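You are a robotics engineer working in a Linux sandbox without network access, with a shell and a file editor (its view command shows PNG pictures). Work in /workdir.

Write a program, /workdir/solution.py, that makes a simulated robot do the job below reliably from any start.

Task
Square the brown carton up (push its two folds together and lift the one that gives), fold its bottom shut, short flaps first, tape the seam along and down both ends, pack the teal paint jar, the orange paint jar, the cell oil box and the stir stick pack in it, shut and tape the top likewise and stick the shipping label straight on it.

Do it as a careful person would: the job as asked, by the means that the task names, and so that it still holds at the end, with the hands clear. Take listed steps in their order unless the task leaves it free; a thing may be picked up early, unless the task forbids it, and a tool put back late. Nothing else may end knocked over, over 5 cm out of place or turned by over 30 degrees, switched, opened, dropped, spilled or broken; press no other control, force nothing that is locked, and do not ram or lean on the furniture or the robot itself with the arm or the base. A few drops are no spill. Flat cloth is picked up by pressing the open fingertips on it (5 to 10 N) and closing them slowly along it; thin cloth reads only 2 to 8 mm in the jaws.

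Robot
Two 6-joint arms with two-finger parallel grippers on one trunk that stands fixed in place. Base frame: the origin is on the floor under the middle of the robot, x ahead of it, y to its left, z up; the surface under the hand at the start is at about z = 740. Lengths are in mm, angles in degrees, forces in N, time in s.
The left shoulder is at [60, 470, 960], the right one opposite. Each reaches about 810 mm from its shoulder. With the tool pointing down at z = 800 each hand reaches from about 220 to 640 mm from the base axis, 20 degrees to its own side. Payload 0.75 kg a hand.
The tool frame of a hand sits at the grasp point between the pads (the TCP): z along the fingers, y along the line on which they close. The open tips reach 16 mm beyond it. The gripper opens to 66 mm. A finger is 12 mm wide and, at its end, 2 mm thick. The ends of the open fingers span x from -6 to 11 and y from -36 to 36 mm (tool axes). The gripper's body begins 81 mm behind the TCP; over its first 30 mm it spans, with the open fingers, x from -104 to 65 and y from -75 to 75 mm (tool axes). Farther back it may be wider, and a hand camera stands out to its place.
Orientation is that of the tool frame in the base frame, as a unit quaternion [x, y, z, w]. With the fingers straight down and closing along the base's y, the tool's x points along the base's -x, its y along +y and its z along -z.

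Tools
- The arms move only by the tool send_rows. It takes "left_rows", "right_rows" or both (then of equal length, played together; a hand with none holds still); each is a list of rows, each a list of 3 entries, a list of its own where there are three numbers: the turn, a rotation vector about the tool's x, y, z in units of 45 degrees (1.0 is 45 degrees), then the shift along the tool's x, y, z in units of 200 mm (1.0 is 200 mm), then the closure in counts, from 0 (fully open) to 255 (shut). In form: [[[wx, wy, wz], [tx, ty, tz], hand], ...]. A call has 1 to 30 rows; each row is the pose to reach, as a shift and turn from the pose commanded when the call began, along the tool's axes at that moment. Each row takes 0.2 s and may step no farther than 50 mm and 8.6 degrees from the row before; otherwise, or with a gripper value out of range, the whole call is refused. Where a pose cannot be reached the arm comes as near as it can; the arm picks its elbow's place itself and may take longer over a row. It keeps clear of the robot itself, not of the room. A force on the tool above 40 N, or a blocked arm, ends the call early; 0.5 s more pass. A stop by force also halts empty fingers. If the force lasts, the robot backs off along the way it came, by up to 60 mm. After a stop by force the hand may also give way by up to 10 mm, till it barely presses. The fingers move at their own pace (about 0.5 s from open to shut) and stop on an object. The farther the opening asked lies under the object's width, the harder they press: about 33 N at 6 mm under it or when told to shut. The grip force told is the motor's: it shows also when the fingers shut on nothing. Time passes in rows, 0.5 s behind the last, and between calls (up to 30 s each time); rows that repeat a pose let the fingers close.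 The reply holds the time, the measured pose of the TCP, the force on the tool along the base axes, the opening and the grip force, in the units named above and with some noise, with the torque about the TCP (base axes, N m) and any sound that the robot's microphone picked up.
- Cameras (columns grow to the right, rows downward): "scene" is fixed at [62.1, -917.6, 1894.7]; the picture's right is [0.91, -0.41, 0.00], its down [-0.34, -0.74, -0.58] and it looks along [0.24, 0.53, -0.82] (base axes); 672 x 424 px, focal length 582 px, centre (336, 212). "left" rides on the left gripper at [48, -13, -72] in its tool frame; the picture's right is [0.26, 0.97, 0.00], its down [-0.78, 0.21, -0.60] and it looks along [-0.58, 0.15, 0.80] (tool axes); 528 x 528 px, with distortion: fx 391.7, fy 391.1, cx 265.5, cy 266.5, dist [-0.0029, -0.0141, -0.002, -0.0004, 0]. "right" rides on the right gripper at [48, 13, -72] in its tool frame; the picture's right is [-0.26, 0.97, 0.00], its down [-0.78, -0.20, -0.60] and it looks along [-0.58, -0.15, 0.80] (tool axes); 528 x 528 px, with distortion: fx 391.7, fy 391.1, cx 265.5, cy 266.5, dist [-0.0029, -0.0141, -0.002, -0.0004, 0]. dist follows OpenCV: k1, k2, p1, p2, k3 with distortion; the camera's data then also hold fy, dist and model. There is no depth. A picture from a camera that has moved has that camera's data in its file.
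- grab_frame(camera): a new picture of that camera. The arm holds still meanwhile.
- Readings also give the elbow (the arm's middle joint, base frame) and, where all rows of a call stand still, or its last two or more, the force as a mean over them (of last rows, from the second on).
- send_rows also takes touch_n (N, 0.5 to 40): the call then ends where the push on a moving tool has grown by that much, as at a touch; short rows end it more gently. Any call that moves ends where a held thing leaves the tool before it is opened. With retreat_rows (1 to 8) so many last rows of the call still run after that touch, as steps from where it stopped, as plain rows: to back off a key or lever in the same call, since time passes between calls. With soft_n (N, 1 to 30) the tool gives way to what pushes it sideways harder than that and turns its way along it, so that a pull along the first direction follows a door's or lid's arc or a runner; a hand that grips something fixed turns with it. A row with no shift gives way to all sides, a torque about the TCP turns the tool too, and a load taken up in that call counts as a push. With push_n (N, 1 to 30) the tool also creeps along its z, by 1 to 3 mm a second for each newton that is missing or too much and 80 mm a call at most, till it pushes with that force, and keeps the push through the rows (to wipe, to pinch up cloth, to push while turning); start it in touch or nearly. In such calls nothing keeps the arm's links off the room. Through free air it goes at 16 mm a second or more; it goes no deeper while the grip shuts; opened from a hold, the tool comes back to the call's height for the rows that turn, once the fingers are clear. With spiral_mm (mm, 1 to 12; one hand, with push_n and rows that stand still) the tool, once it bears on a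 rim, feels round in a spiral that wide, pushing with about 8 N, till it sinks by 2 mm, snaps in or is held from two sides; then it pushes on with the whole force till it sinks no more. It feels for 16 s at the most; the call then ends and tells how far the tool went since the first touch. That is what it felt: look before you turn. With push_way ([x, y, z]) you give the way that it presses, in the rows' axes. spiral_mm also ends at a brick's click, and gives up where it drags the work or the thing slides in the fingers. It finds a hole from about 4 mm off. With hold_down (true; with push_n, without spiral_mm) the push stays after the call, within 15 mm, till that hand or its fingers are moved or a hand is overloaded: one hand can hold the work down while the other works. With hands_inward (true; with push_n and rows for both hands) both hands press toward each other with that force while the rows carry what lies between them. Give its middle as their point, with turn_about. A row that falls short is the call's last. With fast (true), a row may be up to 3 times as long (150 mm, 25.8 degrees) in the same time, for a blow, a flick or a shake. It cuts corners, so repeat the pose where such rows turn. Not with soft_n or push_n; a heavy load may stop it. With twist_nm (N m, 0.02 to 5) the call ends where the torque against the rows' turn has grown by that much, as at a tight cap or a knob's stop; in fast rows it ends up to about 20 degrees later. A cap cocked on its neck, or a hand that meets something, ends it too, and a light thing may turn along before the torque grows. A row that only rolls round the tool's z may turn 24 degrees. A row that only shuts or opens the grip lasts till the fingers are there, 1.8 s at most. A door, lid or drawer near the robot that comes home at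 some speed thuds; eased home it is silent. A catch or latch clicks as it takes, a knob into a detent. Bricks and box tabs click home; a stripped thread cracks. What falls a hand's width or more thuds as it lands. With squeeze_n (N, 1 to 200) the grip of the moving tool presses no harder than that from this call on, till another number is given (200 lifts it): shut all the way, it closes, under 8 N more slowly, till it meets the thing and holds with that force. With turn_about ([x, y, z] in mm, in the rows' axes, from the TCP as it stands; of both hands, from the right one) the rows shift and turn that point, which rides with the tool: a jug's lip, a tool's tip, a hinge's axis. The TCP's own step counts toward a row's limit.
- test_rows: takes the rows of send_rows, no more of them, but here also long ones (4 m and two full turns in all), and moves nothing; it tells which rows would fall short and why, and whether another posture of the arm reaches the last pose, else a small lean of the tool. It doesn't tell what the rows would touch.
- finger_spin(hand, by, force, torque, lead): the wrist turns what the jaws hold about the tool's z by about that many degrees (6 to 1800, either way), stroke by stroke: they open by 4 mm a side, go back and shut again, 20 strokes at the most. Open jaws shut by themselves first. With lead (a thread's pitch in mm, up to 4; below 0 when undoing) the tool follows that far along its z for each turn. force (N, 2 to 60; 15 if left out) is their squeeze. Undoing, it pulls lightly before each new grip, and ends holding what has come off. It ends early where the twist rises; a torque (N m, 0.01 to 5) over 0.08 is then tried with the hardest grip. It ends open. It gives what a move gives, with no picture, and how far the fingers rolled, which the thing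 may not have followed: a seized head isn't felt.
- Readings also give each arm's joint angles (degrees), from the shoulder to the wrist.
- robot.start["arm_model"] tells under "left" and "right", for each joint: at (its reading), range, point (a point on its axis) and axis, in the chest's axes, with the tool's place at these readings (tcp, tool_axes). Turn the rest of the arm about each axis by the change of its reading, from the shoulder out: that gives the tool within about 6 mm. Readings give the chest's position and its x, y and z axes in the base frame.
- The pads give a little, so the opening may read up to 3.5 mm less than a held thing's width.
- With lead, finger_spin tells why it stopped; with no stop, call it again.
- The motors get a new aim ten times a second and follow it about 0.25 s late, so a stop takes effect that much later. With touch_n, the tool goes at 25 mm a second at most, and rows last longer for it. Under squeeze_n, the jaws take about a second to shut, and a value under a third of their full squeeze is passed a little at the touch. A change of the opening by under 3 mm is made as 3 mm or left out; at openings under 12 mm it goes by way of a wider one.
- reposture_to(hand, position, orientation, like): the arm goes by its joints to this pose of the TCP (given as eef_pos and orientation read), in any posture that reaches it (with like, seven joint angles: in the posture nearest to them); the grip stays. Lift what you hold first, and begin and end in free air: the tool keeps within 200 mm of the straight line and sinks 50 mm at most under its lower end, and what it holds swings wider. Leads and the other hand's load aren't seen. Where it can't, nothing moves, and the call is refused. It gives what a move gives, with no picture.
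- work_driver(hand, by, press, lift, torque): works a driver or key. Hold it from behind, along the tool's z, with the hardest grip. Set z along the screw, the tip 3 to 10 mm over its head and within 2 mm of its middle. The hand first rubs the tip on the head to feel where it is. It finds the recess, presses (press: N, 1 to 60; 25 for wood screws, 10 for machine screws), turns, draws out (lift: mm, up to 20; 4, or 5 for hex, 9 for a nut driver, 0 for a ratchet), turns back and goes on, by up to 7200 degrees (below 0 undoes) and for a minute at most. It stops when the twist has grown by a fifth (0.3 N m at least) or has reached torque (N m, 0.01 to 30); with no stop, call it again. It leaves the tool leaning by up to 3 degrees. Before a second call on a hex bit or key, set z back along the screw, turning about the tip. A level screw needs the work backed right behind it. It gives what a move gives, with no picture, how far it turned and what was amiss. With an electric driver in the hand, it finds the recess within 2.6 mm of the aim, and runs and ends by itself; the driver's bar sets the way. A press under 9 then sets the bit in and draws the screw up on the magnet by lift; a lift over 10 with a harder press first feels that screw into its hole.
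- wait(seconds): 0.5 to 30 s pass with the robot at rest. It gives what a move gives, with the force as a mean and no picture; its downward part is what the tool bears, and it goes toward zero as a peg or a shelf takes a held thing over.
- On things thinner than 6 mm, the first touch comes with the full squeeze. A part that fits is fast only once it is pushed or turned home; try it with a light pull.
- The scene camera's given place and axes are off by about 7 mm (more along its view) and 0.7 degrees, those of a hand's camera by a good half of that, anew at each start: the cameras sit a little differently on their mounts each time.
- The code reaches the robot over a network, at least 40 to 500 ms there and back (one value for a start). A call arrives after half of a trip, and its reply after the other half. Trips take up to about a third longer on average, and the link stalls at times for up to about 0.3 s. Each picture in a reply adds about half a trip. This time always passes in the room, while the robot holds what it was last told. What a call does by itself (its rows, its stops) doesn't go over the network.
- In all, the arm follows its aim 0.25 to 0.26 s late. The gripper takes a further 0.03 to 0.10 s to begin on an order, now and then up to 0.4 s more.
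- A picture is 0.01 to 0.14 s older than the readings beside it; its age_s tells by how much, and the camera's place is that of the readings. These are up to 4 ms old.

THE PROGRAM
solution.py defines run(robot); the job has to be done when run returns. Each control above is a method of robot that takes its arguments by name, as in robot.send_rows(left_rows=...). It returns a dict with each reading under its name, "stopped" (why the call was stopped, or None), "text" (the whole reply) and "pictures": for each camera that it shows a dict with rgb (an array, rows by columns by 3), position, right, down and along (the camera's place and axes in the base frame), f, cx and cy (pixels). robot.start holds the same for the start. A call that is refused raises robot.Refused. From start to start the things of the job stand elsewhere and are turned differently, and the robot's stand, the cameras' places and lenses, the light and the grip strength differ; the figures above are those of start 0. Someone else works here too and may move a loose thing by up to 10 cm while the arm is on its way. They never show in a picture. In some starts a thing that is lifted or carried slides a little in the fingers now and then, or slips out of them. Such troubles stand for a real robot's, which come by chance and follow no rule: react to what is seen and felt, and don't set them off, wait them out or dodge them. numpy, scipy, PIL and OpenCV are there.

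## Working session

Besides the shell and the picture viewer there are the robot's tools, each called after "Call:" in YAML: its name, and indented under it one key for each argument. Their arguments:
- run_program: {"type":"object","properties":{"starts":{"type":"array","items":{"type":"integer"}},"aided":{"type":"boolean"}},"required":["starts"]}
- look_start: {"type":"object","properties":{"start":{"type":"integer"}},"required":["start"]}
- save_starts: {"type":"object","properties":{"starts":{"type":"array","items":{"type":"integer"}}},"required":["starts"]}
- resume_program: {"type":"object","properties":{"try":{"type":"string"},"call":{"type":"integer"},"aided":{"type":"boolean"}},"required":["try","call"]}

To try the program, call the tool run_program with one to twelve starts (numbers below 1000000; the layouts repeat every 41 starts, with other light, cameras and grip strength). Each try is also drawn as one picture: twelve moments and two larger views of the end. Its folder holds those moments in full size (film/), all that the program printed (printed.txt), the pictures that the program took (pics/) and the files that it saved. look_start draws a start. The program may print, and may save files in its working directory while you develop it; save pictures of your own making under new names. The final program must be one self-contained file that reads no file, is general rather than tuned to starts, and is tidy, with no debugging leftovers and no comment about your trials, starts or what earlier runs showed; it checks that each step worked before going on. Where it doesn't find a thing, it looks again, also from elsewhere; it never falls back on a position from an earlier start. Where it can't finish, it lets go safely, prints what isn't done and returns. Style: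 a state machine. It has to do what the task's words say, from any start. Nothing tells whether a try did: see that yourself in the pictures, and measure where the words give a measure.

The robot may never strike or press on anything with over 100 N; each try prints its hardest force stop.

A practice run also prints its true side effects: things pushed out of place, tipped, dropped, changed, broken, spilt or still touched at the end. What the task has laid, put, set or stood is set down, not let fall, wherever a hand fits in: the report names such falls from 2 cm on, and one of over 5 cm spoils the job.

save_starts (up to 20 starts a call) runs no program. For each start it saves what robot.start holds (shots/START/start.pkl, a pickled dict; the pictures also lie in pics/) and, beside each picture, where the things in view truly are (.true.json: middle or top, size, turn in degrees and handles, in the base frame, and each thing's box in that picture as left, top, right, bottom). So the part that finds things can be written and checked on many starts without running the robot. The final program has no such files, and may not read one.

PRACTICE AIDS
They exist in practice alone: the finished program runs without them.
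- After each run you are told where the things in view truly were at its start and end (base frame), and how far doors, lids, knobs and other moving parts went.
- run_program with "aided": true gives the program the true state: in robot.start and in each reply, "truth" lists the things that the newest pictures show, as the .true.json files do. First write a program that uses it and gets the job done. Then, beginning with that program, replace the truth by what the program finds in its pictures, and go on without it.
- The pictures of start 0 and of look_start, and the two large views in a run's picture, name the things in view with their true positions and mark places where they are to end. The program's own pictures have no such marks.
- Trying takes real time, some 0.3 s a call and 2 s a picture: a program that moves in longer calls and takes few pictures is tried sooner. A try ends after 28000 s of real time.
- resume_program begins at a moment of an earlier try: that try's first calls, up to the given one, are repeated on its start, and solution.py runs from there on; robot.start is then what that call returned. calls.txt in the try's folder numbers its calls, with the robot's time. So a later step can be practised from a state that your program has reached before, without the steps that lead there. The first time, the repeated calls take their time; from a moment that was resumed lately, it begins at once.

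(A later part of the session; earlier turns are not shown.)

```bash
cd /workdir; cat src/25_route.py src/30_calib.py src/50_model.py
```

```text
# ---------------------------------------------------------------- routes

HAND_POINTS = np.array(
    [(x, y, z) for x, half, depths in (
        (-22, 75, (-81, -111)), (22, 75, (-81, -111)), (65, 28, (-81, -111)),
        (-104, 25, (-81, -130)), (-32, 42, (-140, -220)),
        (32, 42, (-140, -220)), (0, 36, (16,)))
     for y in (-half, half) for z in depths], float)


def headroom(arm, q, heaps):
    """How far the hand and what it holds stay above the platform, the things
    on the table, the leaflet behind them, and heaps (centre, radius)."""
    points = arm.forward(q).at(np.vstack([HAND_POINTS, *arm.held]))
    floor = np.maximum(TABLE + np.where(points[:, 0] < 215, 97, 80),
                       TABLE + 2 * (points[:, 0] - 610))
    for centre, radius in heaps:
        outside = np.maximum(0, norm((points - centre)[:, :2], axis=1) - radius)
        floor = np.maximum(floor, centre[2] - 3 * outside)
    return (points[:, 2] - floor).min()


def branches(arm, poses):
    """(joint margin, first posture) for the ways to run through the poses."""
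    dense = spread([[poses[0]] + list(poses)], 25, 6)[0]
    found = []
    for q in arm.postures(poses[0]):
        path = arm.follow(q, dense)
        if path:
            found.append((min(min(arm.margin(x), abs(x[4]) + 3,
                                  x[2] - CRANK - 5) for x in path), q))
    return found


def choose(arm, options, enough=15):
    """The list of poses, and its first posture, that suits the arm best."""
    rated = [(min(margin, enough) - .02 * np.abs(q - arm.goal).sum() - .3 * i,
              i, q) for i, poses in enumerate(options)
             for margin, q in branches(arm, poses)]
    if not rated:
        raise Trouble(f"out of the {arm.name} arm's reach")
    _, i, q = max(rated, key=lambda entry: entry[0])
    return options[i], q


def route(arm, goal, heaps):
    """Postures by which the arm swings to the goal and keeps its headroom."""
    def lifted(q, by):
        return q + vec(0, -.55, -.3, 0, 0, 0) * by

    need = min(10, headroom(arm, arm.goal, heaps) - 8,
               headroom(arm, goal, heaps) - 8)
    middle = (arm.goal + goal) / 2
    ways = [[]] + [[lifted(middle, by)] for by in (10, 20, 35)] + [
        [lifted(arm.goal, by), lifted(goal, by)] for by in (10, 20, 35, 50)]
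    for way in ways:
        stops = [arm.goal] + way + [goal]
        if all(headroom(arm, q, heaps) >= need and arm.margin(q) >= 0
               for a, b in zip(stops, stops[1:])
               for q in np.linspace(a, b, 12)):
            return stops[1:]
    raise Trouble(f"no free way for the {arm.name} arm")


# ---------------------------------------------------------------- cameras

def camera_pose(picture):
    u, _, v = np.linalg.svd(np.c_[picture["right"], picture["down"],
                                  picture["along"]])
    return Pose(vec(*picture["position"]), u @ v)


class View:
    """A picture with its camera's pose (x right, y down, z along)."""

    def __init__(self, picture, arm):
        self.rgb = np.ascontiguousarray(picture["rgb"], np.uint8)
        self.arm = arm
        self.lens = np.array([[picture["f"], 0, picture["cx"]],
                              [0, picture.get("fy", picture["f"]),
                               picture["cy"]], [0, 0, 1]])
        self.dist = np.array(picture.get("dist", np.zeros(5)), float)
        self.pose = self.mount = camera_pose(picture)
        if arm:
            self.mount = arm.mount
            self.raw = arm.nearby(arm.q - arm.offset,
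                                  self.pose.then(arm.mount.inverse()))

    def correct(self, errors):
        """Set the pose for the joints' offsets and the mount's errors."""
        shift, tilt = errors[-6:-3], errors[-3:]
        self.pose = self.mount.then(Pose(shift, turn(tilt)))
        if self.arm:
            self.q = self.raw + errors[:6]
            self.tool = self.arm.forward(self.q)
            self.pose = self.tool.then(self.pose)

    def twists(self):
        """The camera's shift (mm) and turn (rad) per unit of each error."""
        by_mount = np.kron(np.diag([1, np.radians(1)]), self.pose.R)
        if not self.arm:
            return by_mount
        by_joint = self.arm.jacobian(self.q, self.pose.p) * np.radians(
            np.repeat([1000, 1], 3))[:, None]
        return np.c_[by_joint, by_mount]

    def flat(self, pixels):
        """Undistorted picture coordinates at unit depth."""
        return cv2.undistortPoints(np.reshape(pixels, (-1, 1, 2)).astype(float),
                                   self.lens, self.dist).reshape(-1, 2)

    def rays(self, flat):
        rays = np.c_[flat, np.ones(len(flat))] @ self.pose.R.T
        return rays / norm(rays, axis=1, keepdims=True)

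    def pixels(self, points):
        """Where points show; NaN for those far outside the picture."""
        local = self.pose.local(points)
        flat = local[..., :2] / np.maximum(local[..., 2:], 1e-3)
        flat[np.abs(flat).max(-1) > .9] = np.nan
        x, y = np.moveaxis(flat, -1, 0)
        k1, k2, p1, p2, k3 = self.dist
        r2 = x * x + y * y
        radial = 1 + r2 * (k1 + r2 * (k2 + r2 * k3))
        bent = np.stack([x * radial + 2 * p1 * x * y + p2 * (r2 + 2 * x * x),
                         y * radial + 2 * p2 * x * y + p1 * (r2 + 2 * y * y)],
                        -1)
        return bent * self.lens.diagonal()[:2] + self.lens[:2, 2]


def features(view):
    """Distinct spots of a picture, apart from the fingers."""
    mask = np.full(view.rgb.shape[:2], 255, np.uint8)
    if view.arm:
        for finger in ([(0, 220), (170, 135), (185, 200), (15, 528), (0, 528)],
                       [(360, 195), (415, 185), (528, 255), (528, 528),
                        (425, 528)]):
            cv2.fillPoly(mask, [np.array(finger)], 0)
        mask = np.ascontiguousarray(mask[:, ::-view.arm.side])
    spots, looks = cv2.SIFT_create(1000, contrastThreshold=.02).detectAndCompute(
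        cv2.cvtColor(view.rgb, cv2.COLOR_RGB2GRAY), mask)
    if len(spots) < 8:
        return np.zeros((0, 2)), np.zeros((0, 128), np.float32)
    return (view.flat([spot.pt for spot in spots]),
            np.sqrt(looks / looks.sum(1, keepdims=True)))


def matches(a, b, spots_a, spots_b, slack):
    """Index pairs of the spots that two views share."""
    (flat_a, looks_a), (flat_b, looks_b) = spots_a, spots_b
    if min(len(flat_a), len(flat_b)) < 8:
        return []
    likeness = looks_a @ looks_b.T
    second, best = np.partition(likeness, -2, axis=1)[:, -2:].T
    mate = likeness.argmax(1)
    across = np.cross(unit(b.pose.p - a.pose.p), a.rays(flat_a))
    off_plane = (across * b.rays(flat_b[mate])).sum(1) / norm(across, axis=1)
    i = np.flatnonzero((1 - best < .6 * (1 - second)) & (best > .9)
                       & (likeness.argmax(0)[mate] == np.arange(len(mate)))
                       & (np.abs(off_plane) < sin(slack)))
    if len(i) < 7:
        return []
    pairs = flat_a[i], flat_b[mate[i]]
    fits = [(cv2.findHomography(*pairs, cv2.RANSAC, .0065)[1], 6)]
    if len(i) >= 12:
        fits.append((cv2.findEssentialMat(*pairs, np.eye(3), cv2.RANSAC, .99,
                                          .0026)[1], 12))
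    keep = np.zeros(len(i), bool)
    for inliers, least in fits:
        if inliers is not None and inliers.sum() >= least:
            keep |= inliers.ravel() > 0
    return zip(i[keep], mate[i[keep]])


def sightings(views):
    """Arrays of view, point and picture place for points seen thrice."""
    spots = [features(view) for view in views]
    first = np.cumsum([0] + [len(flat) for flat, _ in spots])
    links = np.array([(first[a] + i, first[b] + j)
                      for a in range(len(views)) for b in range(a)
                      for i, j in matches(views[a], views[b], spots[a],
                                          spots[b], 9)]).reshape(-1, 2)
    _, point = sparse.csgraph.connected_components(sparse.coo_matrix(
        (np.ones(len(links)), links.T), (first[-1],) * 2), directed=False)
    view = np.repeat(np.arange(len(views)), np.diff(first))
    _, which, repeats = np.unique(point * len(views) + view,
                                  return_inverse=True, return_counts=True)
    keep = repeats[which] == 1
    keep &= np.bincount(point, keep)[point] >= 3
    return (view[keep], np.unique(point[keep], return_inverse=True)[1],
            np.vstack([flat for flat, _ in spots])[keep])


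def sum_by(index, values):
    total = np.zeros((index.max() + 1,) + values.shape[1:])
    np.add.at(total, index, values)
    return total


def adjust(views):
    """Bundle adjustment: joint offsets and mount errors of the left arm and
    the right arm, then the scene camera's errors; and their uncertainty."""
    arm_spread = [1.3, .4, .3, 2.5, 1.8, 1.8, 2, 2, 5, .4, .4, .4]
    prior = vec(*arm_spread, *arm_spread, 5, 5, 10, .6, .6, .6) ** -2
    parts = [slice(24, 30) if not view.arm else
             slice(0, 12) if view.arm.side < 0 else slice(12, 24)
             for view in views]
    seen_by, point, flat = sightings(views)
    if len(point) < 100:
        raise Trouble("too little to see for the calibration")
    errors, places = np.zeros(30), None
    for scale in (30, 30, 20, 12, 8, 5, 3, 2, 1.5, 1.2, 1, 1, 1, 1):
        twists = np.zeros((len(views), 6, 30))
        for view, part, twist in zip(views, parts, twists):
            view.correct(errors[part])
            twist[:, part] = view.twists()
        eyes = np.array([view.pose.p for view in views])[seen_by]
        axes = np.array([view.pose.R for view in views])[seen_by]
        if places is None:
            rays = np.einsum("nij,nj->ni", axes, np.c_[flat, np.ones(len(flat))])
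            rays /= norm(rays, axis=1, keepdims=True)
            across = np.eye(3) - rays[:, :, None] * rays[:, None]
            places = np.linalg.solve(
                sum_by(point, across) + 1e-7 * np.eye(3),
                sum_by(point, across @ eyes[:, :, None]))[:, :, 0]
        sight = places[point] - eyes
        local = np.einsum("nji,nj->ni", axes, sight)
        depth = np.maximum(local[:, 2:], 20)
        miss = (local[:, :2] / depth - flat) * 390
        root = (local[:, 2] > 20) * (
            1 + (norm(miss, axis=1) / scale) ** 2) ** -.75
        by_place = np.concatenate(
            [np.tile(np.eye(2), (len(flat), 1, 1)),
             -(local[:, :2] / depth)[:, :, None]], 2
        ) @ axes.transpose(0, 2, 1) * (390 * root / depth[:, 0])[:, None, None]
        by_error = np.concatenate(
            [-by_place, np.cross(by_place, sight[:, None])], 2) @ twists[seen_by]
        both = np.concatenate([by_error, (miss * root[:, None])[:, :, None]], 2)
        mixed = sum_by(point, by_place.transpose(0, 2, 1) @ both)
        moved = np.linalg.solve(sum_by(
            point, by_place.transpose(0, 2, 1) @ by_place) + 1e-5 * np.eye(3),
            mixed)
        normal = (np.tensordot(both, both, ([0, 1], [0, 1]))
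                  - np.tensordot(mixed, moved, ([0, 1], [0, 1])))
        covariance = np.linalg.inv(normal[:30, :30] + np.diag(prior))
        step = -covariance @ (normal[:30, 30] + prior * errors)
        errors = errors + step
        places = places - np.clip(moved @ np.r_[step, 1], -60, 60)
    return errors, np.sqrt(covariance.diagonal()), np.mean(root > .5)


PARK = vec(0, -25, 105, 0, 75, 0)
SURVEY = {
    "left": [(40, 20, 75, -10, 75, -15), (30, 30, 70, 15, 70, -45),
             (60, 10, 80, -20, 75, -35), (65, 20, 65, 0, 95, -10),
             (75, 30, 75, -30, 75, -25), (55, 0, 95, 10, 85, 25),
             (55, -5, 110, -20, 60, 5), (40, 50, 50, 55, 70, 15),
             (60, 45, 45, -5, 85, 70), (60, 40, 35, -5, 90, -10),
             (55, 30, 40, -10, 90, -80), (70, 30, 90, -85, 30, -145),
             (80, 5, 105, -70, 45, -135), (50, 10, 105, 85, 25, 35),
             (55, 25, 80, -25, 20, 150)],
    "right": [(20, -5, 130, 25, 25, 50), (35, -15, 115, 15, 65, -5),
              (45, 10, 100, -10, 60, -50), (5, 15, 85, 0, 80, -105),
              (-25, -10, 105, 0, 85, -110), (5, -40, 140, 15, 60, -85),
              (-5, -40, 160, 5, 25, -95), (50, -10, 140, 90, 15, 25),
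              (15, -30, 145, 15, 20, 115), (55, 15, 100, -20, 60, 145),
              (40, 5, 95, -5, 70, 130), (60, 15, 75, 5, 70, 95),
              (35, 20, 80, -5, 40, 130), (35, 20, 70, -5, 85, 45),
              (80, -35, 150, -65, 60, -40)]}


def calibrate(rig):
    """Find the joints' offsets from pictures in many postures.

    Returns the pictures, with their true poses.
    """
    for arm in rig.arms:
        rig.anchor(arm)
    rig.swing(PARK, PARK)
    views = [rig.look()]
    for arm in rig.arms:
        for posture in SURVEY[arm.name]:
            rig.swing(**{arm.name: vec(*posture)})
            views.append(rig.look(arm))
        rig.swing(**{arm.name: PARK})
    errors, spread_, agreeing = adjust(views)
    if agreeing < .5 or spread_[[0, 3, 4, 12, 15, 16]].max() > .25:
        raise Trouble("the calibration is not sure enough")
    rig.scene_error = errors[24:]
    for arm, own in zip(rig.arms, errors[:24].reshape(2, 12)):
        arm.goal = arm.goal + own[:6] - arm.offset
        arm.offset, arm.mount_error = own[:6], own[6:]
    rig.wait()
    return views


# ---------------------------------------------------------------- the carton

LONG, SHORT, WALL, FLAP, CARD = 210.0, 150.0, 101.0, 75.0, 3.5
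HALF_LONG, HALF_SHORT = LONG / 2 + CARD, SHORT / 2 + CARD
SEAM = 150          # the seam's azimuth in which the gun can run along it
NEAR, FAR = RIGHT, LEFT = -1, 1


class Box:
    """The standing carton. s runs along its seam toward the robot's left, n
    across it away from the robot, and h up from the top of its shut flaps."""

    def __init__(self, x, y, seam, top):
        self.seam, self.top = seam, top
        self.centre = vec(x, y, top)
        self.along, self.across = heading(self.seam), heading(self.seam - 90)

    def at(self, s, n, h):
        return self.centre + s * self.along + n * self.across + h * UP

    def aim(self, off_seam, dip, roll=0):
        return aim(self.seam + off_seam, dip, roll)

    def on_short(self, end, angle, radius, n=0.0):
        """A point just outside the short flap that is folded by an angle."""
        inward = radius * sin(angle) - 5 * cos(angle)
        return self.at(end * (LONG / 2 + 2 - inward), n,
                       radius * cos(angle) + 4 * sin(angle) - 5)

    def on_long(self, side, angle, radius, s=0.0):
        inward = radius * sin(angle) - 5 * cos(angle)
        return self.at(s, side * (SHORT / 2 + 2 - inward),
                       radius * cos(angle) + 2 * sin(angle) - 2)


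ON_FLAPS, ON_BOTTOM = TABLE + 178.8, TABLE + 106.5      # heights of its top
```

```bash
cd /workdir; cat src/70_erect.py src/72_flaps.py src/74_tape.py src/76_pack.py
```

```text
# ---------------------------------------------------------------- the job

Flat = namedtuple("Flat", "centre along deep")
HANGING = Box(350, -205, 95, ON_FLAPS + 55)


class Job:
    """What is known of the work, and the moves that all steps share."""

    def __init__(self, robot):
        self.rig = Rig(robot)
        self.left, self.right = self.rig.arms
        self.heaps = []
        self.spot = vec(370, -120, TABLE)
        self.box = None

    def swing(self, arm, posture):
        for stop in route(arm, posture, self.heaps):
            self.rig.swing(**{arm.name: stop})

    def enter(self, arm, *options, enough=15):
        """Swing to the start of the best of some lists of poses; return it."""
        poses, posture = choose(arm, options, enough)
        self.swing(arm, posture)
        return poses

    def park(self, *arms):
        for arm in arms:
            self.swing(arm, PARK)

    def watch(self, arm, point, distance, *all_axes):
        """Take a picture with the point a little above the fingertips."""
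        def facing(axes):
            camera = Pose(np.zeros(3), axes).then(arm.mount)
            sight = camera.R @ unit((0, -.22, 1))
            return [Pose(point - distance * sight - camera.p, axes)]

        self.enter(arm, *map(facing, all_axes))
        return self.rig.look(arm)

    def stands(self, box):
        self.box = box
        self.heaps = [(box.at(0, 0, FLAP), 135)]
        return box


def open_carton(job):
    """Push the two folds together and lift the right one, which gives."""
    rig, left, right = job.rig, job.left, job.right
    flat = see_flat(job)
    u, yaw = flat.along, azimuth(flat.along)
    fixed = flat.centre - 180 * u + 2.5 * UP
    giving = flat.centre + 180 * u + 8.5 * UP
    left.grip = right.grip = SHUT

    def approach(fold, out, axes):
        return [tips_at(fold + 10 * out + up * UP, axes) for up in (100, 0)]

    radial = azimuth(fixed - left.shoulder)
    blocking = job.enter(left, *[
        approach(fixed, -u, axes) + [tips_at(fixed + 70 * u + 150 * UP,
                                             turn(-28 * flat.deep) @ axes)]
        for dip in (62, 52, 44) for az in (yaw, (yaw + radial) / 2, radial)
        for axes in [aim(az, dip, -90)]])
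    pushing = job.enter(right, *[
        approach(giving, u, axes) + [tips_at(giving - 150 * u + 140 * UP, axes)]
        for roll in (0, 180) for dip in (88, 78)
        for axes in [turn(24 * flat.deep) @ aim(yaw + 90, dip, roll)]])

    def press(pose, force, **options):
        rig.move(left.target, pose, push={left: force * u, right: -force * u},
                 **options)
        return norm(left.tips - right.tips)

    def gives(left_up, right_up):
        """The tips must bear at the height of the creases to get a lever."""
        ready = blocking[1].raised(left_up), pushing[1].raised(right_up)
        rig.move(*ready, mm=25)
        rig.settle(left, right, within=1, tries=2)
        touching = ready[1].shifted(-13 * u)
        rig.move(ready[0].shifted(13 * u), touching, mm=6, relax=False)
        span = press(touching, 9)
        for force, lift in ((14, 10), (18, 22), (22, 36), (25, 48), (27, 62)):
            if press(touching.raised(lift), force) < span - 5.5:
                return force * (right.tips[2] > TABLE + 25)
        press(touching, 9)
        return 0

    force = gives(0, 0) or gives(1.5, -2) or gives(-1.5, 1.5) or gives(0, -5)
    require(force, "the fold did not give")
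    touching = pushing[1]
    hinge = left.tips + (LONG + 2) * u + UP
    holding = left.target
    below = 2

    def corners(angle, tilt):
        """Both tips at the folds, the tube opened and rolled by two angles."""
        low = hinge + (LONG + 2) * (sin(tilt) * UP - cos(tilt) * u) - UP
        high = (hinge + (SHORT * cos(angle - tilt) + 3) * u
                + (SHORT * sin(angle - tilt) - below) * UP)
        return (tips_at(low, turn(-.6 * tilt * flat.deep) @ holding.R),
                tips_at(high, touching.R))

    for angle, share in ((32, .45), (46, .3), (60, .25), (72, .25)):
        press(corners(angle, 0)[1], share * force, mm=12)
        out, up = (right.tips - hinge) @ np.c_[u, UP]
        if angle > 40:
            below = 2 + np.clip(np.sqrt(SHORT ** 2 - (out - 3) ** 2) - up, 0, 20)
    for angle, tilt, force in ((80, 7, 7), (92, 18, 7), (106, 29, 7),
                               (120, 38, 7), (134, 47, 8),
                               (115, 33, 5), (95, 15, 2), (80, 2, 0)):
        rig.move(*corners(angle, tilt), mm=12,
                 push={left: force * u, right: -force * u})
    back = right.target.shifted(65 * u)
    rig.move(holding.backed(15), back, mm=15)
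    rig.move(blocking[0], back.raised(50))


def stand_carton(job):
    """Take the lying tube by its upper near flap and hang it bottom up."""
    rig, left, right = job.rig, job.left, job.right
    flat, skew = see_lying(job)
    job.heaps = [(flat.centre + 140 * UP, 200)]
    job.park(left)
    edge = (flat.centre + (SHORT * cos(skew) - 75) * flat.along
            - (WALL / 2 + FLAP) * flat.deep + (SHORT * sin(skew) + 5) * UP)
    yaw = azimuth(flat.deep)
    hang = HANGING.at(0, 84, 58)

    def way(roll):
        axes = aim(yaw, 32, roll)
        bite = Pose(edge + 30 * flat.deep + 8 * UP, axes)
        return [Pose(edge - 20 * flat.deep + 150 * UP, axes),
                Pose(edge - 20 * flat.deep + 35 * UP, axes), bite,
                bite.raised(125), Pose(hang + vec(-100, 0, 20), aim(5, 45, roll)),
                Pose(hang + vec(-50, 0, 25), aim(5, 70, roll)),
                Pose(hang, aim(5, 96, roll))]

    right.grip = OPEN
    poses = job.enter(right, way(-90), way(90))
    rig.go(right, poses[1:3], mm=12)
    right.grip = SHUT
    rig.go(right, poses[2].raised(25), mm=8)
    rig.go(right, poses[3], mm=15)
    rig.go(right, poses[4:], mm=15, deg=4)


def set_down(job, box, side, depth):
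    """Stand the carton that hangs from a long flap, held so deep, on a place;
    let it settle in the fingers and take a new hold."""
    rig, right = job.rig, job.right
    axes = min((box.aim(-90, 90, roll) for roll in (-90, 90)),
               key=lambda axes: norm(rotvec(axes.T @ right.target.R)))
    down = tips_at(box.at(0, 77 * side, FLAP - depth + 4), axes)
    rig.go(right, [down.raised(15), down], mm=15)
    rig.grip(right, closure(14))
    rig.reach(right, tips_at(box.at(0, 77 * side, FLAP - 50), axes))
    rig.grip(right, SHUT)
    job.stands(box)


def carry(job, box):
    """Move the carton, by the near flap in the right hand, to another place."""
    start, old = job.right.target.raised(22), job.box
    job.rig.go(job.right, [
        start.turned(rot_z(share * (box.seam - old.seam)), old.centre)
        .shifted(share * (box.centre - old.centre))
        for share in np.linspace(0, 1, 5)], mm=20, deg=6)
    set_down(job, box, NEAR, 50)


def push_left_short(job, held):
    """Fold the left short flap while the right hand holds a long flap. The
    open jaws, close to the side that is held, keep the tube square."""
    rig, left, box = job.rig, job.left, job.box

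    def way(roll):
        def stroke(angles, radius, n):
            return [tips_at(box.on_short(LEFT, angle, radius, n),
                            box.aim(180, 32 + angle / 11, roll))
                    for angle in angles]

        return (stroke([-55], 85, 40 * held)
                + stroke((-20, -4, 10, 23, 36, 49, 60), 58, 40 * held)
                + stroke([5], 58, 40 * held)
                + stroke((5, 35, 55, 75, 93, 110, 70), 43, 0)
                + [stroke([70], 43, 0)[0].backed(80)])

    left.grip = closure(36)
    poses = job.enter(left, way(180), way(0))
    rig.reach(left, poses[1])
    rig.track(left=poses[2:8], limit=22)
    rig.go(left, poses[8:10], mm=20)
    rig.track(left=poses[10:-2], limit=22)
    rig.go(left, poses[-2:], mm=20)


def hand_over(job, held):
    """The left hand takes the near flap; the right one lets its flap go."""
    rig, left, right, box = job.rig, job.left, job.right, job.box
    vice = job.enter(left, *[
        [pose.backed(70), pose] for roll in (180, 0)
        for pose in [tips_at(box.at(77, -77, 42), box.aim(180, 27, roll))]])
    rig.settle(left)
    rig.go(left, vice[1], mm=14)
    rig.grip(left, SHUT)
    rig.grip(right, closure(30))
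    rig.go(right, Pose(right.target.p + 72 * UP - 8 * held * box.across,
                       turn(8 * box.along) @ right.target.R))


def inside(box, end, inset, h, n=14, lean=0):
    """The pose with the fingertips so far from an end wall, between the long
    flaps, and leaning toward that wall."""
    return tips_at(box.at(end * (LONG / 2 - inset), n, h),
                   turn(lean * end * box.across) @ box.aim(-90, 80))


def push_right_short(job):
    rig, left, right, box = job.rig, job.left, job.right, job.box

    def stroke(angles, n):
        return [tips_at(box.on_short(RIGHT, angle, 58, n), box.aim(-90, 80))
                for angle in angles]

    right.grip = SHUT
    job.enter(right, [inside(box, RIGHT, -35, 100, -50),
                      inside(box, RIGHT, -30, 50, -50),
                      inside(box, LEFT, 12, -45, lean=14)])
    rig.reach(right, inside(box, RIGHT, -28, 52, -50))
    rig.track([left.target], stroke((-5, 15, 33, 50, 60), -50))
    rig.go(right, stroke([5], -50) + stroke([5], 14), mm=20)
    rig.track([left.target], stroke((35, 55, 75), 14))


def crease(job, end):
    """Press a short flap deep into the carton, so that it stays flat."""
    rig, right, box = job.rig, job.right, job.box
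    rig.go(right, inside(box, end, 36, 0), mm=15)
    rig.track(right=[inside(box, end, inset, h, lean=14) for inset, h in (
        (34, -17), (28, -29), (20, -37), (13, -41), (7, -42), (1, -42))],
        limit=17)
    rig.go(right, [inside(box, end, 36, -25), inside(box, end, 55, 55)], mm=20)


def fold_shorts(job, held):
    """Fold both short flaps; a long flap is in the right hand at first."""
    push_left_short(job, held)
    hand_over(job, held)
    push_right_short(job)
    crease(job, RIGHT)
    job.rig.go(job.right, inside(job.box, LEFT, 36, 55))
    crease(job, LEFT)
    job.rig.go(job.right, inside(job.box, RIGHT, 80, 100))


def take_near_flap(job):
    rig, right, box = job.rig, job.right, job.box
    right.grip = closure(40)
    pinch = job.enter(right, *[
        [tips_at(box.at(0, -77, FLAP + up), box.aim(-90, 90, roll))
         for up in (20, -50)] for roll in (90, -90)])
    rig.settle(right)
    rig.go(right, pinch[1], mm=15)
    rig.grip(right, SHUT)


def leave_vice(job):
    rig, left = job.rig, job.left
    rig.grip(left, closure(30))
    rig.go(left, [left.target.backed(55), left.target.backed(75).raised(50)])


def fold_longs(job):
    """Fold both long flaps, one with each hand."""
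    rig, left, right, box = job.rig, job.left, job.right, job.box

    def stroke(side, axes):
        poses = [tips_at(box.on_long(side, angle, radius, 10), axes)
                 for angle, radius in ((-28, 54), (-8, 53), (8, 51), (24, 48),
                                       (40, 45), (56, 44), (72, 45), (86, 47),
                                       (98, 47))]
        return ([poses[0].shifted(12 * side * box.across + 65 * UP)] + poses
                + [poses[4].raised(15), poses[4].raised(70)])

    left.grip = right.grip = SHUT
    near = job.enter(right, *[stroke(NEAR, box.aim(az, 50, roll))
                              for az in (-60, -90) for roll in (0, 180)])
    far = job.enter(left, *[stroke(FAR, box.aim(az, dip, roll))
                            for az, dip in ((150, 45), (150, 35), (160, 30))
                            for roll in (0, 180)])
    rig.move(far[1], near[1], mm=20)
    rig.settle(left, right)
    rig.track(far[2:7], near[2:7], limit=24)
    rig.move(far[7], near[7], mm=6)
    rig.track(far[8:-2], near[8:-2], limit=24)
    rig.move(far[-2:], near[-2:], mm=15)


# ---------------------------------------------------------------- taping

ROLLER = vec(236, -35, 0)       # in the gun's axes, from its handle's middle
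BITE = vec(40, 0, -4)
GRIP = Pose(vec(39, 0, -6), aim(0, 37, 180))    # once the gun has drooped
GUN_OUTLINE = [(x, y, z) for z in (-29, 29) for x, y in (
    (248, -35), (236, -47), (189, 25), (173, 64), (134, 80), (95, 64))]

# The roller's way: s, h, the handle's slope, how far the gun yields in the
# grip, the lean of the surface's normal toward the left end, and the force.
NEAR_END = ((-120, -52, 93, 1, -90, 1), (-119, -52, 93, 7, -90, 3),
            (-119, -34, 93, 7, -90, 3), (-119, -17, 93, 7, -90, 3),
            (-119, -4, 92, 6, -90, 3), (-118, 8, 87, 3, -90, 2),
            (-111, 14, 80, 2, -45, 1), (-100, 11, 74, 1, 0, 5),
            (-82, 10, 70, 1, 0, 8), (-55, 10, 66, 1, 0, 8))
ALONG = ((-25, 10, 66, 1, 0, 8), (10, 10, 65, 1, 0, 8), (45, 10, 63, 1, 0, 8),
         (75, 10, 59, 1, 0, 6), (97, 10, 55, 1, 0, 5))
FAR_END = ((112, 10, 53, 1, 0, 2), (121, 6, 52, 0, 0, 1),
           (122, -7, 50, 0, 45, 1), (119, -17, 47, -2, 90, 3),
           (119, -30, 45, -5, 90, 3), (119, -45, 43, -6, 90, 3),
           (119, -62, 43, -6, 90, 3))
CUT = ((119, -62, 52, -6, 90, 3), (122, -62, 60, -5, 90, 3),
       (125, -62, 68, -5, 90, 3))


def take_gun(job):
    rig, right = job.rig, job.right
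    gun = see_gun(job)
    right.grip = OPEN
    poses = job.enter(right, *[
        [bite.raised(110), bite.raised(22), bite]
        for off in (0, 5, -5, 10, -10)
        for bite in [gun.then(Pose(BITE, aim(off, 55, 180)))]], enough=5)
    job.gun_home = right.goal, poses[2]
    rig.reach(right, poses[1], mm=20)
    rig.track(right=[poses[2].raised(8), poses[2]])
    rig.grip(right, SHUT)
    right.carry(4.3, GRIP.local(vec(115, 10, 0)), GRIP.local(vec(*GUN_OUTLINE)))
    right.pusher = GRIP.local(ROLLER)
    rig.go(right, poses[0], mm=12)


def return_gun(job):
    rig, right = job.rig, job.right
    above, bite = job.gun_home
    job.swing(right, above)
    rig.go(right, bite.raised(55), mm=15)
    right.carry()
    rig.go(right, bite, mm=8)
    rig.grip(right, OPEN)
    rig.go(right, bite.raised(110), mm=20)


def rolling(box, s, h, slope, lag=0):
    """The hand's pose that has the roller over the seam and the handle rising
    ahead by a slope, when the gun yields in the grip by the angle lag."""
    def axes(angle):
        down = -cos(angle) * box.along - sin(angle) * UP
        return np.c_[down, np.cross(down, box.across), -box.across]

    return Pose(box.at(s, 0, h) - axes(slope) @ (ROLLER - GRIP.p),
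                axes(slope + lag) @ GRIP.R)


def roll_along(job, way):
    rig, right, box = job.rig, job.right, job.box
    for s, h, slope, lag, lean, force in way:
        normal = sin(lean) * box.along + cos(lean) * UP
        rig.play(rig.plan(None, rolling(box, s, h, slope, lag), 6, 2.5),
                 push={right: -force * normal})
        rig.learn(right, .35)


def hold_seam(job):
    """Press both long flaps down with the open jaws of the left hand."""
    rig, left, box = job.rig, job.left, job.box
    left.grip = OPEN
    poses = job.enter(left, *[
        [tips_at(box.at(62, 0, h), box.aim(180, dip))
         for h in (85, 55, 42, 30, 18, 9, 4)] for dip in (42, 34)])
    rig.settle(left)
    rig.track(left=poses[1:])
    rig.move(poses[-1], push={left: -8 * UP}, relax=False)


def hold_beside(job):
    """Move the left hand off the seam and press on the far flap."""
    rig, left, box = job.rig, job.left, job.box
    beside = tips_at(box.at(15, 54, 3), box.aim(115, 34))
    rig.go(left, [left.target.raised(30),
                  left.target.raised(35).shifted(75 * box.across),
                  beside.raised(30)], mm=15)
    rig.settle(left)
    rig.go(left, beside, mm=8, relax=False, push={left: -14 * UP})


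def lay_tape(job):
    """Run the gun up the right end, along the seam and down the left end."""
    rig, left, right, box = job.rig, job.left, job.right, job.box
    job.enter(right, [rolling(box, -165, 10, 90)]
              + [rolling(box, *key[:4]) for key in NEAR_END + ALONG + FAR_END])
    rig.reach(right, [rolling(box, -150, -40, 93), rolling(box, -136, -52, 93)],
              mm=12)
    roll_along(job, NEAR_END)
    hold_beside(job)
    roll_along(job, ALONG + FAR_END)
    rig.heard.clear()
    for key in CUT:
        if "snap" not in "".join(rig.heard):
            roll_along(job, [key])
    rig.go(right, [rolling(box, 150, -55, 60), rolling(box, 150, 70, 65),
                   rolling(box, -60, 70, 65)], mm=15)
    rig.go(left, left.target.raised(60))


# ---------------------------------------------------------------- packing

def turn_over(job, place):
    """Lift the carton between the open jaws of both hands, which press on its
    end walls, roll it over and stand it on a place."""
    rig, left, right, box = job.rig, job.left, job.right, job.box
    depth, seam = 52, place.seam
    start = box.at(0, 0, -depth)
    turned = vec(max(place.centre[0] + 10, 370), -130, start[2])
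    high = turned + 55 * UP
    end = vec(*place.centre[:2], TABLE + depth)

    def hands(centre, seam, dip, roll=0, out=0):
        along = heading(seam)
        reach = HALF_LONG + 6 * abs(sin(dip)) + out
        return (tips_at(centre + reach * along,
                        turn(roll * along) @ aim(seam + 180, dip)),
                tips_at(centre - reach * along,
                        turn((roll - 20) * along) @ aim(seam, dip)))

    def both(*keys):
        return list(map(list, zip(*[hands(*key) for key in keys])))

    def squeeze(*keys, force=8, **options):
        inward = force * heading(keys[-1][1])
        rig.move(*both(*keys), relax=False,
                 push={left: -inward, right: inward}, **options)

    entry = [(start + up * UP, box.seam, 66, 0, 14) for up in (80, 0)]
    dragging = [(start + share * (turned - start),
                 box.seam + share * (seam - box.seam), 66 - 24 * share)
                for share in (.33, .67, 1)]
    rolling_over = [(high, seam, 40 - 80 * roll / 180, roll)
                    for roll in range(0, 181, 30)]
    landing = [(end + up * UP, seam, -48, 180) for up in (70, 12, -2)]
    left.grip = right.grip = OPEN
    job.heaps = [(box.centre, 120)]
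    for arm, poses in zip(rig.arms, both(*entry, *dragging, *rolling_over,
                                         *landing)):
        job.enter(arm, poses)
    rig.move(*both(entry[1]), mm=20)
    rig.settle(left, right)
    squeeze((start, box.seam, 66), force=4, mm=5)
    for key in dragging:
        squeeze(key, force=6, mm=12, deg=4)
    squeeze(dragging[-1])
    squeeze(rolling_over[0], mm=10)
    squeeze(*rolling_over[1:4], deg=5)
    squeeze(*rolling_over[4:], deg=5)
    squeeze(*landing[:2], mm=12, deg=4)
    squeeze(landing[2], mm=4)
    rig.move(*both((end, seam, -48, 180, 12)), mm=5)
    rig.move(*both((end + 150 * UP, seam, -48, 180, 30)))
    job.stands(place)
```

```bash
cd /workdir; cat dev/hook.py dev/core.py dev/d.sh dev/l.sh dev/g.sh dev/dry.py dev/seq.py dev/pm.py; ls runs | tail -30
```

```text
"dev only: logging, truth, resume"
import sys,glob,json,pickle,os; sys.path.insert(0,'/workdir/dev')
from core import *
import core
class D: yaw=.7; n=0; T={}; verbose=True; log={}; job=None; moved=()
def P(*a):
    with open('log.txt','a') as f: print(*a,file=f)
def I(v): return '['+' '.join('%d'%round(x) for x in v)+']'
def key(r): return (r.get('t'),tuple(r['left_eef_pos']),tuple(r['right_eef_pos']))
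def truth(r):
    for t in r.get('truth') or []:
        if not t.get('fixed'):
            t['fixed']=1
            for k in('centre','top'):
                if k in t: t[k]=list(rot_z(D.yaw)@t[k])
            if 'yaw' in t: t['yaw']+=D.yaw
        t['n']=D.n; D.T[t['name'].replace('brown carton ','')]=t
def angles(full=False):
    T={n:t for n,t in D.T.items() if t['n']==D.n}
    g=lambda n:('%d'%T[n]['now'] if n in T else '-')
    w=[T[n]['now'] if n!='back wall' else 180-T[n]['now'] for n in ('left wall','right wall','back wall') if n in T]
    o='W'+('%d'%w[0] if w else '-')
    for e in ('bottom','top')[:1+(full or getattr(D,'top',False))]:
        s=','.join(g(f'{a} {e} flap') for a in ('left','right','front','back'))
        if s.strip('0,-'): o+=' '+e[0].upper()+':'+s
    if 'inside' in T and (full or getattr(D,'inside',False)): o+=' in'+I(T['inside']['top']+[T['inside']['yaw']])
    return o
class Proxy:
    def __init__(s,robot): s._r=robot; s.start=robot.start; s.Refused=robot.Refused
    def __getattr__(s,name):
        f=getattr(s._r,name)
        def call(**kw):
            r=f(**kw)
            if name=='test_rows': return r
            D.n+=1; truth(r)
            if name=='grab_frame':
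                c=kw['camera']; pic=r['pictures'][c]; cv2.imwrite(f'L{D.n:03d}_{c}.png',pic['rgb'][:,:,::-1]); D.last=f'L{D.n:03d}_{c}'
            if r.get('heard'): P('    heard',D.n,r['heard'])
            if 'out of reach' in r.get('text',''): P('    SHORT',D.n,[l[:200] for l in r['text'].split('\n') if 'out of reach' in l])
            if r.get('stopped'): P('    STOPPED',D.n,r['stopped'][:100])
            return r
        return call
Rig.__getstate__=lambda s:{k:v for k,v in s.__dict__.items() if k not in('robot','reply')}
def save(rig):
    D.log[key(rig.reply)]=pickle.dumps((D.job,D.n,D.T,{k:v for k,v in rig.reply.items() if k!='pictures'}))
    with open('states.bin','ab') as f: pickle.dump((D.n,key(rig.reply),D.log[key(rig.reply)]),f)
def load(f):
    out=[]
    with open(f,'rb') as fh:
        while True:
            try: out.append(pickle.load(fh))
            except Exception: return out
def wrapm(name,after):
    f=getattr(Rig,name)
    def g(s,*a,**k):
        try: r=f(s,*a,**k); return r
        finally: after(s,a,locals().get('r'))
    setattr(Rig,name,g)
def dry(): return getattr(D,"dry",False)
def after_play(s,a,r):
    save(s)
    if D.verbose: P(f'#{D.n}',' '.join(f"{m.name[0]} {I(m.tips)} e{I(m.tips-m.target.at((0,0,16)))} F{I(m.force)} g{m.gap:.0f}" for m in a[0]),angles())
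def after_look(s,a,v):
    if v is None: return
    d=dict(v.__dict__); d.pop('rgb'); d['arm']=v.arm and v.arm.name; d['truth']=[t for t in D.T.values() if t['n']==D.n]; d['arms']=[(m.q,m.gap) for m in s.arms]; d['state']=getattr(D.job,'state',None)
    pickle.dump(d,open(D.last+'.pkl','wb'))
wrapm('play',after_play); wrapm('wait',lambda s,a,r:save(s)); wrapm('look',after_look)
class Holder: pass
def begin(robot,make=None):
    "the job object: new, or restored from the moment that is resumed"
    px=Proxy(robot); r=robot.start
    if r['t']>0:
        best=(1e9,None,None); k0=key(r)
        for f in sorted(glob.glob('/workdir/runs/*/states.bin'),reverse=True)[:80]:
            for n,k,v in load(f):
                d=abs(k[0]-k0[0])*2+np.abs(vec(*k[1],*k[2])-vec(*k0[1],*k0[2])).sum()
                if d<best[0]-1e-6 or (f==best[1] and abs(d-best[0])<1e-6): best=(d,f,v)
            if best[0]<1e-6: break
        D.job,D.n,D.T,_=pickle.loads(best[2])
        px.start=dict(r,pictures=pickle.load(open('/workdir/shots/0/start.pkl','rb'))['pictures'])
        if not isinstance(D.job,Job):
            old=D.job.rig; D.job=Job(px); D.job.rig=old; D.job.left,D.job.right=old.arms
        for k,v in Job(px).__dict__.items(): D.job.__dict__.setdefault(k,v)
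        for a in D.job.rig.arms:
            for k,v in Arm(a.name).__dict__.items(): a.__dict__.setdefault(k,v)
        D.job.rig.robot=px; D.job.rig.take(r); P('resumed from',best[1],D.n,'dist %.1f'%best[0])
    elif make: D.job=make(px)
    else: D.job=Job(px)
    truth(r); return D.job
def view(f):
    "a saved look"
    f=f[:-4] if f[-4]=='.' else f; v=View.__new__(View); v.__dict__.update(pickle.load(open(f+'.pkl','rb'))); v.rgb=np.ascontiguousarray(cv2.imread(f+'.png')[:,:,::-1]); v.file=f
    v.arm=v.arm and Arm(v.arm); return v
core.P=P
def tlook(job):
    v=D.verbose; job.rig.look(); return D.T
def t_flat(job):
    t=tlook(job)['inside']; y=t['yaw']; u,w=heading(y),heading(y+90); c=vec(*t['top'])+44.5*w+75*u; c[2]=TABLE
    return Flat(c,u,w)
def wall_angle():
    c=[(t['n'],t['now'] if n!='back wall' else 180-t['now']) for n,t in D.T.items() if n in('left wall','right wall','back wall')]
    return max(c)[1]
def t_box(job,top=None):
    t=tlook(job)['inside']; top=top or job.box.top; W=wall_angle(); u=heading(t['yaw']); n=np.cross(UP,u)*(1 if top>TABLE+150 else -1)
    c=vec(*t['top'])+75*cos(W)*u+75*(sin(W)-1)*n
    b=Box(c[0],c[1],job.box.seam+wrap(t['yaw']-job.box.seam,180),top); P('   box',I(c),'seam %.0f W %.0f'%(b.seam,W),'age',D.n-t['n']); return job.stands(b)
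core.see_flat=t_flat; core.see_box=t_box
def t_lying(job): return t_flat(job),wall_angle()
core.see_lying=t_lying
def parts(): P('    ',{k.replace(' wall',''):I(v['centre']) for k,v in D.T.items() if 'wall' in k and v['n']>=D.n-1})
def flaps(e='bottom'): return [D.T[f'{a} {e} flap']['now'] for a in ('left','right','front','back')]
def t_gun(job):
    job.right.grip=OPEN; job.watch(job.right,vec(430,-600,770),330,*[aim(az,60,180) for az in (-20,0,-40)])
    if dry(): D.T['red tape gun']=FAKEGUN
    t=D.T['red tape gun']; P({k:v for k,v in t.items()}); return Pose(rot_z(D.yaw)@vec(*t['handles'][0]),rot_z(t['yaw']))
core.see_gun=t_gun
def gunlog():
    j=D.job; t=D.T.get('red tape gun'); R=j.right
    if not t or t['n']!=D.n or not R.held: return ''
    hd=rot_z(D.yaw)@vec(*t['handles'][0]); d=unit(vec(*t['centre'])-hd); G0=R.pose.R@GRIP.R.T
    gz=unit(G0[:,2]-d*(d@G0[:,2])); G=np.c_[d,np.cross(gz,d),gz]@rot_z(-10.2); r=hd+G@ROLLER; b=j.box; A=np.c_[b.along,b.across,UP]
    return ' roller'+I((r-b.centre)@A)+' e%.0f'%np.degrees(np.arctan2(-G[2,0],-G[:,0]@b.along))+' turn%s'%rotvec(G0.T@G)[1:].round(1)+' bite'+I((R.pose.p-hd)@G)+' F'+I(R.force@A)+' g%.1f'%R.gap
def after_play2(s,a,r):
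    if getattr(D,'gun',0): P(f'#{D.n}',gunlog(),' '.join(f"{m.name[0]} e{I((m.tips-m.target.at((0,0,16)))@np.c_[D.job.box.along,D.job.box.across,UP])}" for m in a[0]),angles())
wrapm('play',after_play2)
"import the src modules as one namespace"
import glob,sys
for _f in sorted(glob.glob('/workdir/src/*.py')): exec(compile(open(_f).read(),_f,'exec'))
np.set_printoptions(precision=1,suppress=True,linewidth=200)
#!/bin/bash
cd /workdir; python3 dev/dry.py "$@" 2>&1 | tail -${N:-8} | cut -c1-250
#!/bin/bash
/workdir/dev/logs.sh | sed 's/ g[0-9]* W/ W/; s/ e\[-\?[0-2] -\?[0-2] -\?[0-2]\]//g' | cut -c1-${W:-170}
#!/bin/bash
W=300 /workdir/dev/l.sh | sed 's/bite\[[^]]*\] //; s/W90 //; s/B:9.,9.,90,90//; s/turn.[^ ]* */t/; s/np.float64//g' | tr '\n' '|' | sed 's/|    heard [0-9]* / HEARD /g' | tr '|' '\n'
#!/usr/bin/env python3
# usage: dry.py RUN CALL | dry.py START  -- kinematic dry run of solution.py (lines starting with ! and failures are shown; -v all)
import sys,os,json,pickle,runpy; sys.path.insert(0,'/workdir/dev')
from hook import *
import hook,core
args=[a for a in sys.argv[1:] if a!='-v']
class Fake:
    class Refused(Exception): pass
    def __init__(s,r): s.start=r; s.r=dict(r); s.A={h:Arm(h) for h in('left','right')}
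    def reply(s): s.r=dict(s.r); s.r['t']+=1; s.r['stopped']=None; s.r['heard']=None; return s.r
    def put(s,h):
        a=getattr(D.job.rig,h); q=a.goal-a.offset; p=a.forward(q); s.r=dict(s.r)
        s.r[h+'_eef_pos']=p.p.tolist(); s.r[h+'_orientation']=Rotation.from_matrix(p.R).as_quat().tolist(); s.r[h+'_joint angles']=np.insert(q,2,0).tolist(); s.r[h+'_ft_force']=[0,0,0]
        s.r[h+'_finger_gap']=max(66*(1-a.grip/255),getattr(D,'fakegap',0))
    def send_rows(s,**kw):
        for h in s.A:
            if kw.get(h+'_rows'): s.put(h)
        return s.reply()
    def reposture_to(s,**kw): return s.reply()
    def wait(s,**kw): return s.reply()
    def grab_frame(s,camera):
        pic=dict(PICS[camera])
        if camera!='scene':
            a=getattr(D.job.rig,camera); c=a.told.then(a.mount); pic.update(position=c.p,right=c.R[:,0],down=c.R[:,1],along=c.R[:,2])
        return dict(pictures={camera:pic},truth=list(D.T.values() and [dict(t) for t in D.T.values()]))
st=args[0].split('start')[-1]; st=int(st)%41
r=pickle.load(open(f'/workdir/shots/{st}/start.pkl','rb')); PICS=r['pictures']
if len(args)>1: r=pickle.loads([v for n,k,v in load(f'/workdir/runs/{args[0]}/states.bin') if n==int(args[1])][-1])[3]
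else:
    r['truth']=[t for c in ('scene','left','right') for t in json.load(open(f'/workdir/shots/{st}/pics/000_{c}.true.json'))['things']]
    core.adjust=lambda v:(np.zeros(30),np.zeros(30),1)
if len(args)>1 and not r.get('truth'): r['truth']=[]
hook.FAKEGUN=dict(name='red tape gun',handles=[[358,-578,777]],yaw=-12,centre=[453,-581,770],n=0,fixed=1)
core.require=lambda ok,msg: ok or P('   (would fail:',msg,')')
os.makedirs('/tmp/dry',exist_ok=True); os.chdir('/tmp/dry'); os.system('rm -f /tmp/dry/*'); D.dry=True
if len(args)>1: r['t']=r['t']
runpy.run_path('/workdir/solution.py')['run'](Fake(r))
print(''.join(l for l in open('log.txt') if '-v' in sys.argv or l.startswith(('!','FAILED'))),end=''); print('dry end',D.n)
#!/usr/bin/env python3
# usage: seq.py x y z half_mm size cols [run] [glob] -- crops of all looks of the last run round a point -> dev/a.png
import sys,glob,subprocess; sys.path.insert(0,'/workdir/dev')
from hook import *
a=sys.argv; x,y,z,hw,size,cols=map(float,a[1:7]); size=int(size); cols=int(cols)
run='/workdir/runs/'+a[7] if len(a)>7 and a[7]!='-' else subprocess.check_output('/workdir/dev/last.sh').decode().strip()
ims=[]
for f in sorted(glob.glob(run+'/L'+(a[8] if len(a)>8 else '*')+'.png')):
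    v=view(f); p=vec(x,y,z); c=v.pixels(p[None])[0]; h=hw*v.lens[0,0]/norm(p-v.pose.p)
    if np.isnan(c).any() or h>264: c=vec(*v.rgb.shape[1::-1])/2; h=264
    k=size/2/h; im=cv2.warpAffine(v.rgb[:,:,::-1],np.array([[k,0,size/2-k*c[0]],[0,k,size/2-k*c[1]]]),(size,size),flags=cv2.INTER_CUBIC)
    im=(255*(im/255)**.8).astype(np.uint8); cv2.putText(im,f.split('/')[-1][1:-4],(3,16),0,.55,(0,255,255),2); ims.append(im)
while len(ims)%cols: ims.append(ims[0]*0)
cv2.imwrite('/workdir/dev/a.png',np.vstack([np.hstack(ims[i:i+cols]) for i in range(0,len(ims),cols)]))
#!/usr/bin/env python3
# usage: pm.py out cols scale files...
import sys; sys.path.insert(0,'/workdir/dev')
from mont import *
import os
out,cols,sc=sys.argv[1],int(sys.argv[2]),float(sys.argv[3])
ims=[]
for f in sys.argv[4:]:
    im=cv2.imread(f); cv2.putText(im,os.path.basename(f)[:-4],(4,18),0,0.6,(0,255,255),2); ims.append(im)
cv2.imwrite(out,mont(ims,cols,sc))
051_start7
052_start7
053_start7
054_start0
054_start12
054_start7
055_start0
055_start7
056_start7
057_start7
058_start7
059_start7
060_start7
061_start7
062_start7
063_start7
064_start7
065_start7
066_start7
067_start7
068_start7
069_start7
070_start7
071_start7
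072_start7
073_start7
074_start7
075_start7
076_start7
077_start7
```

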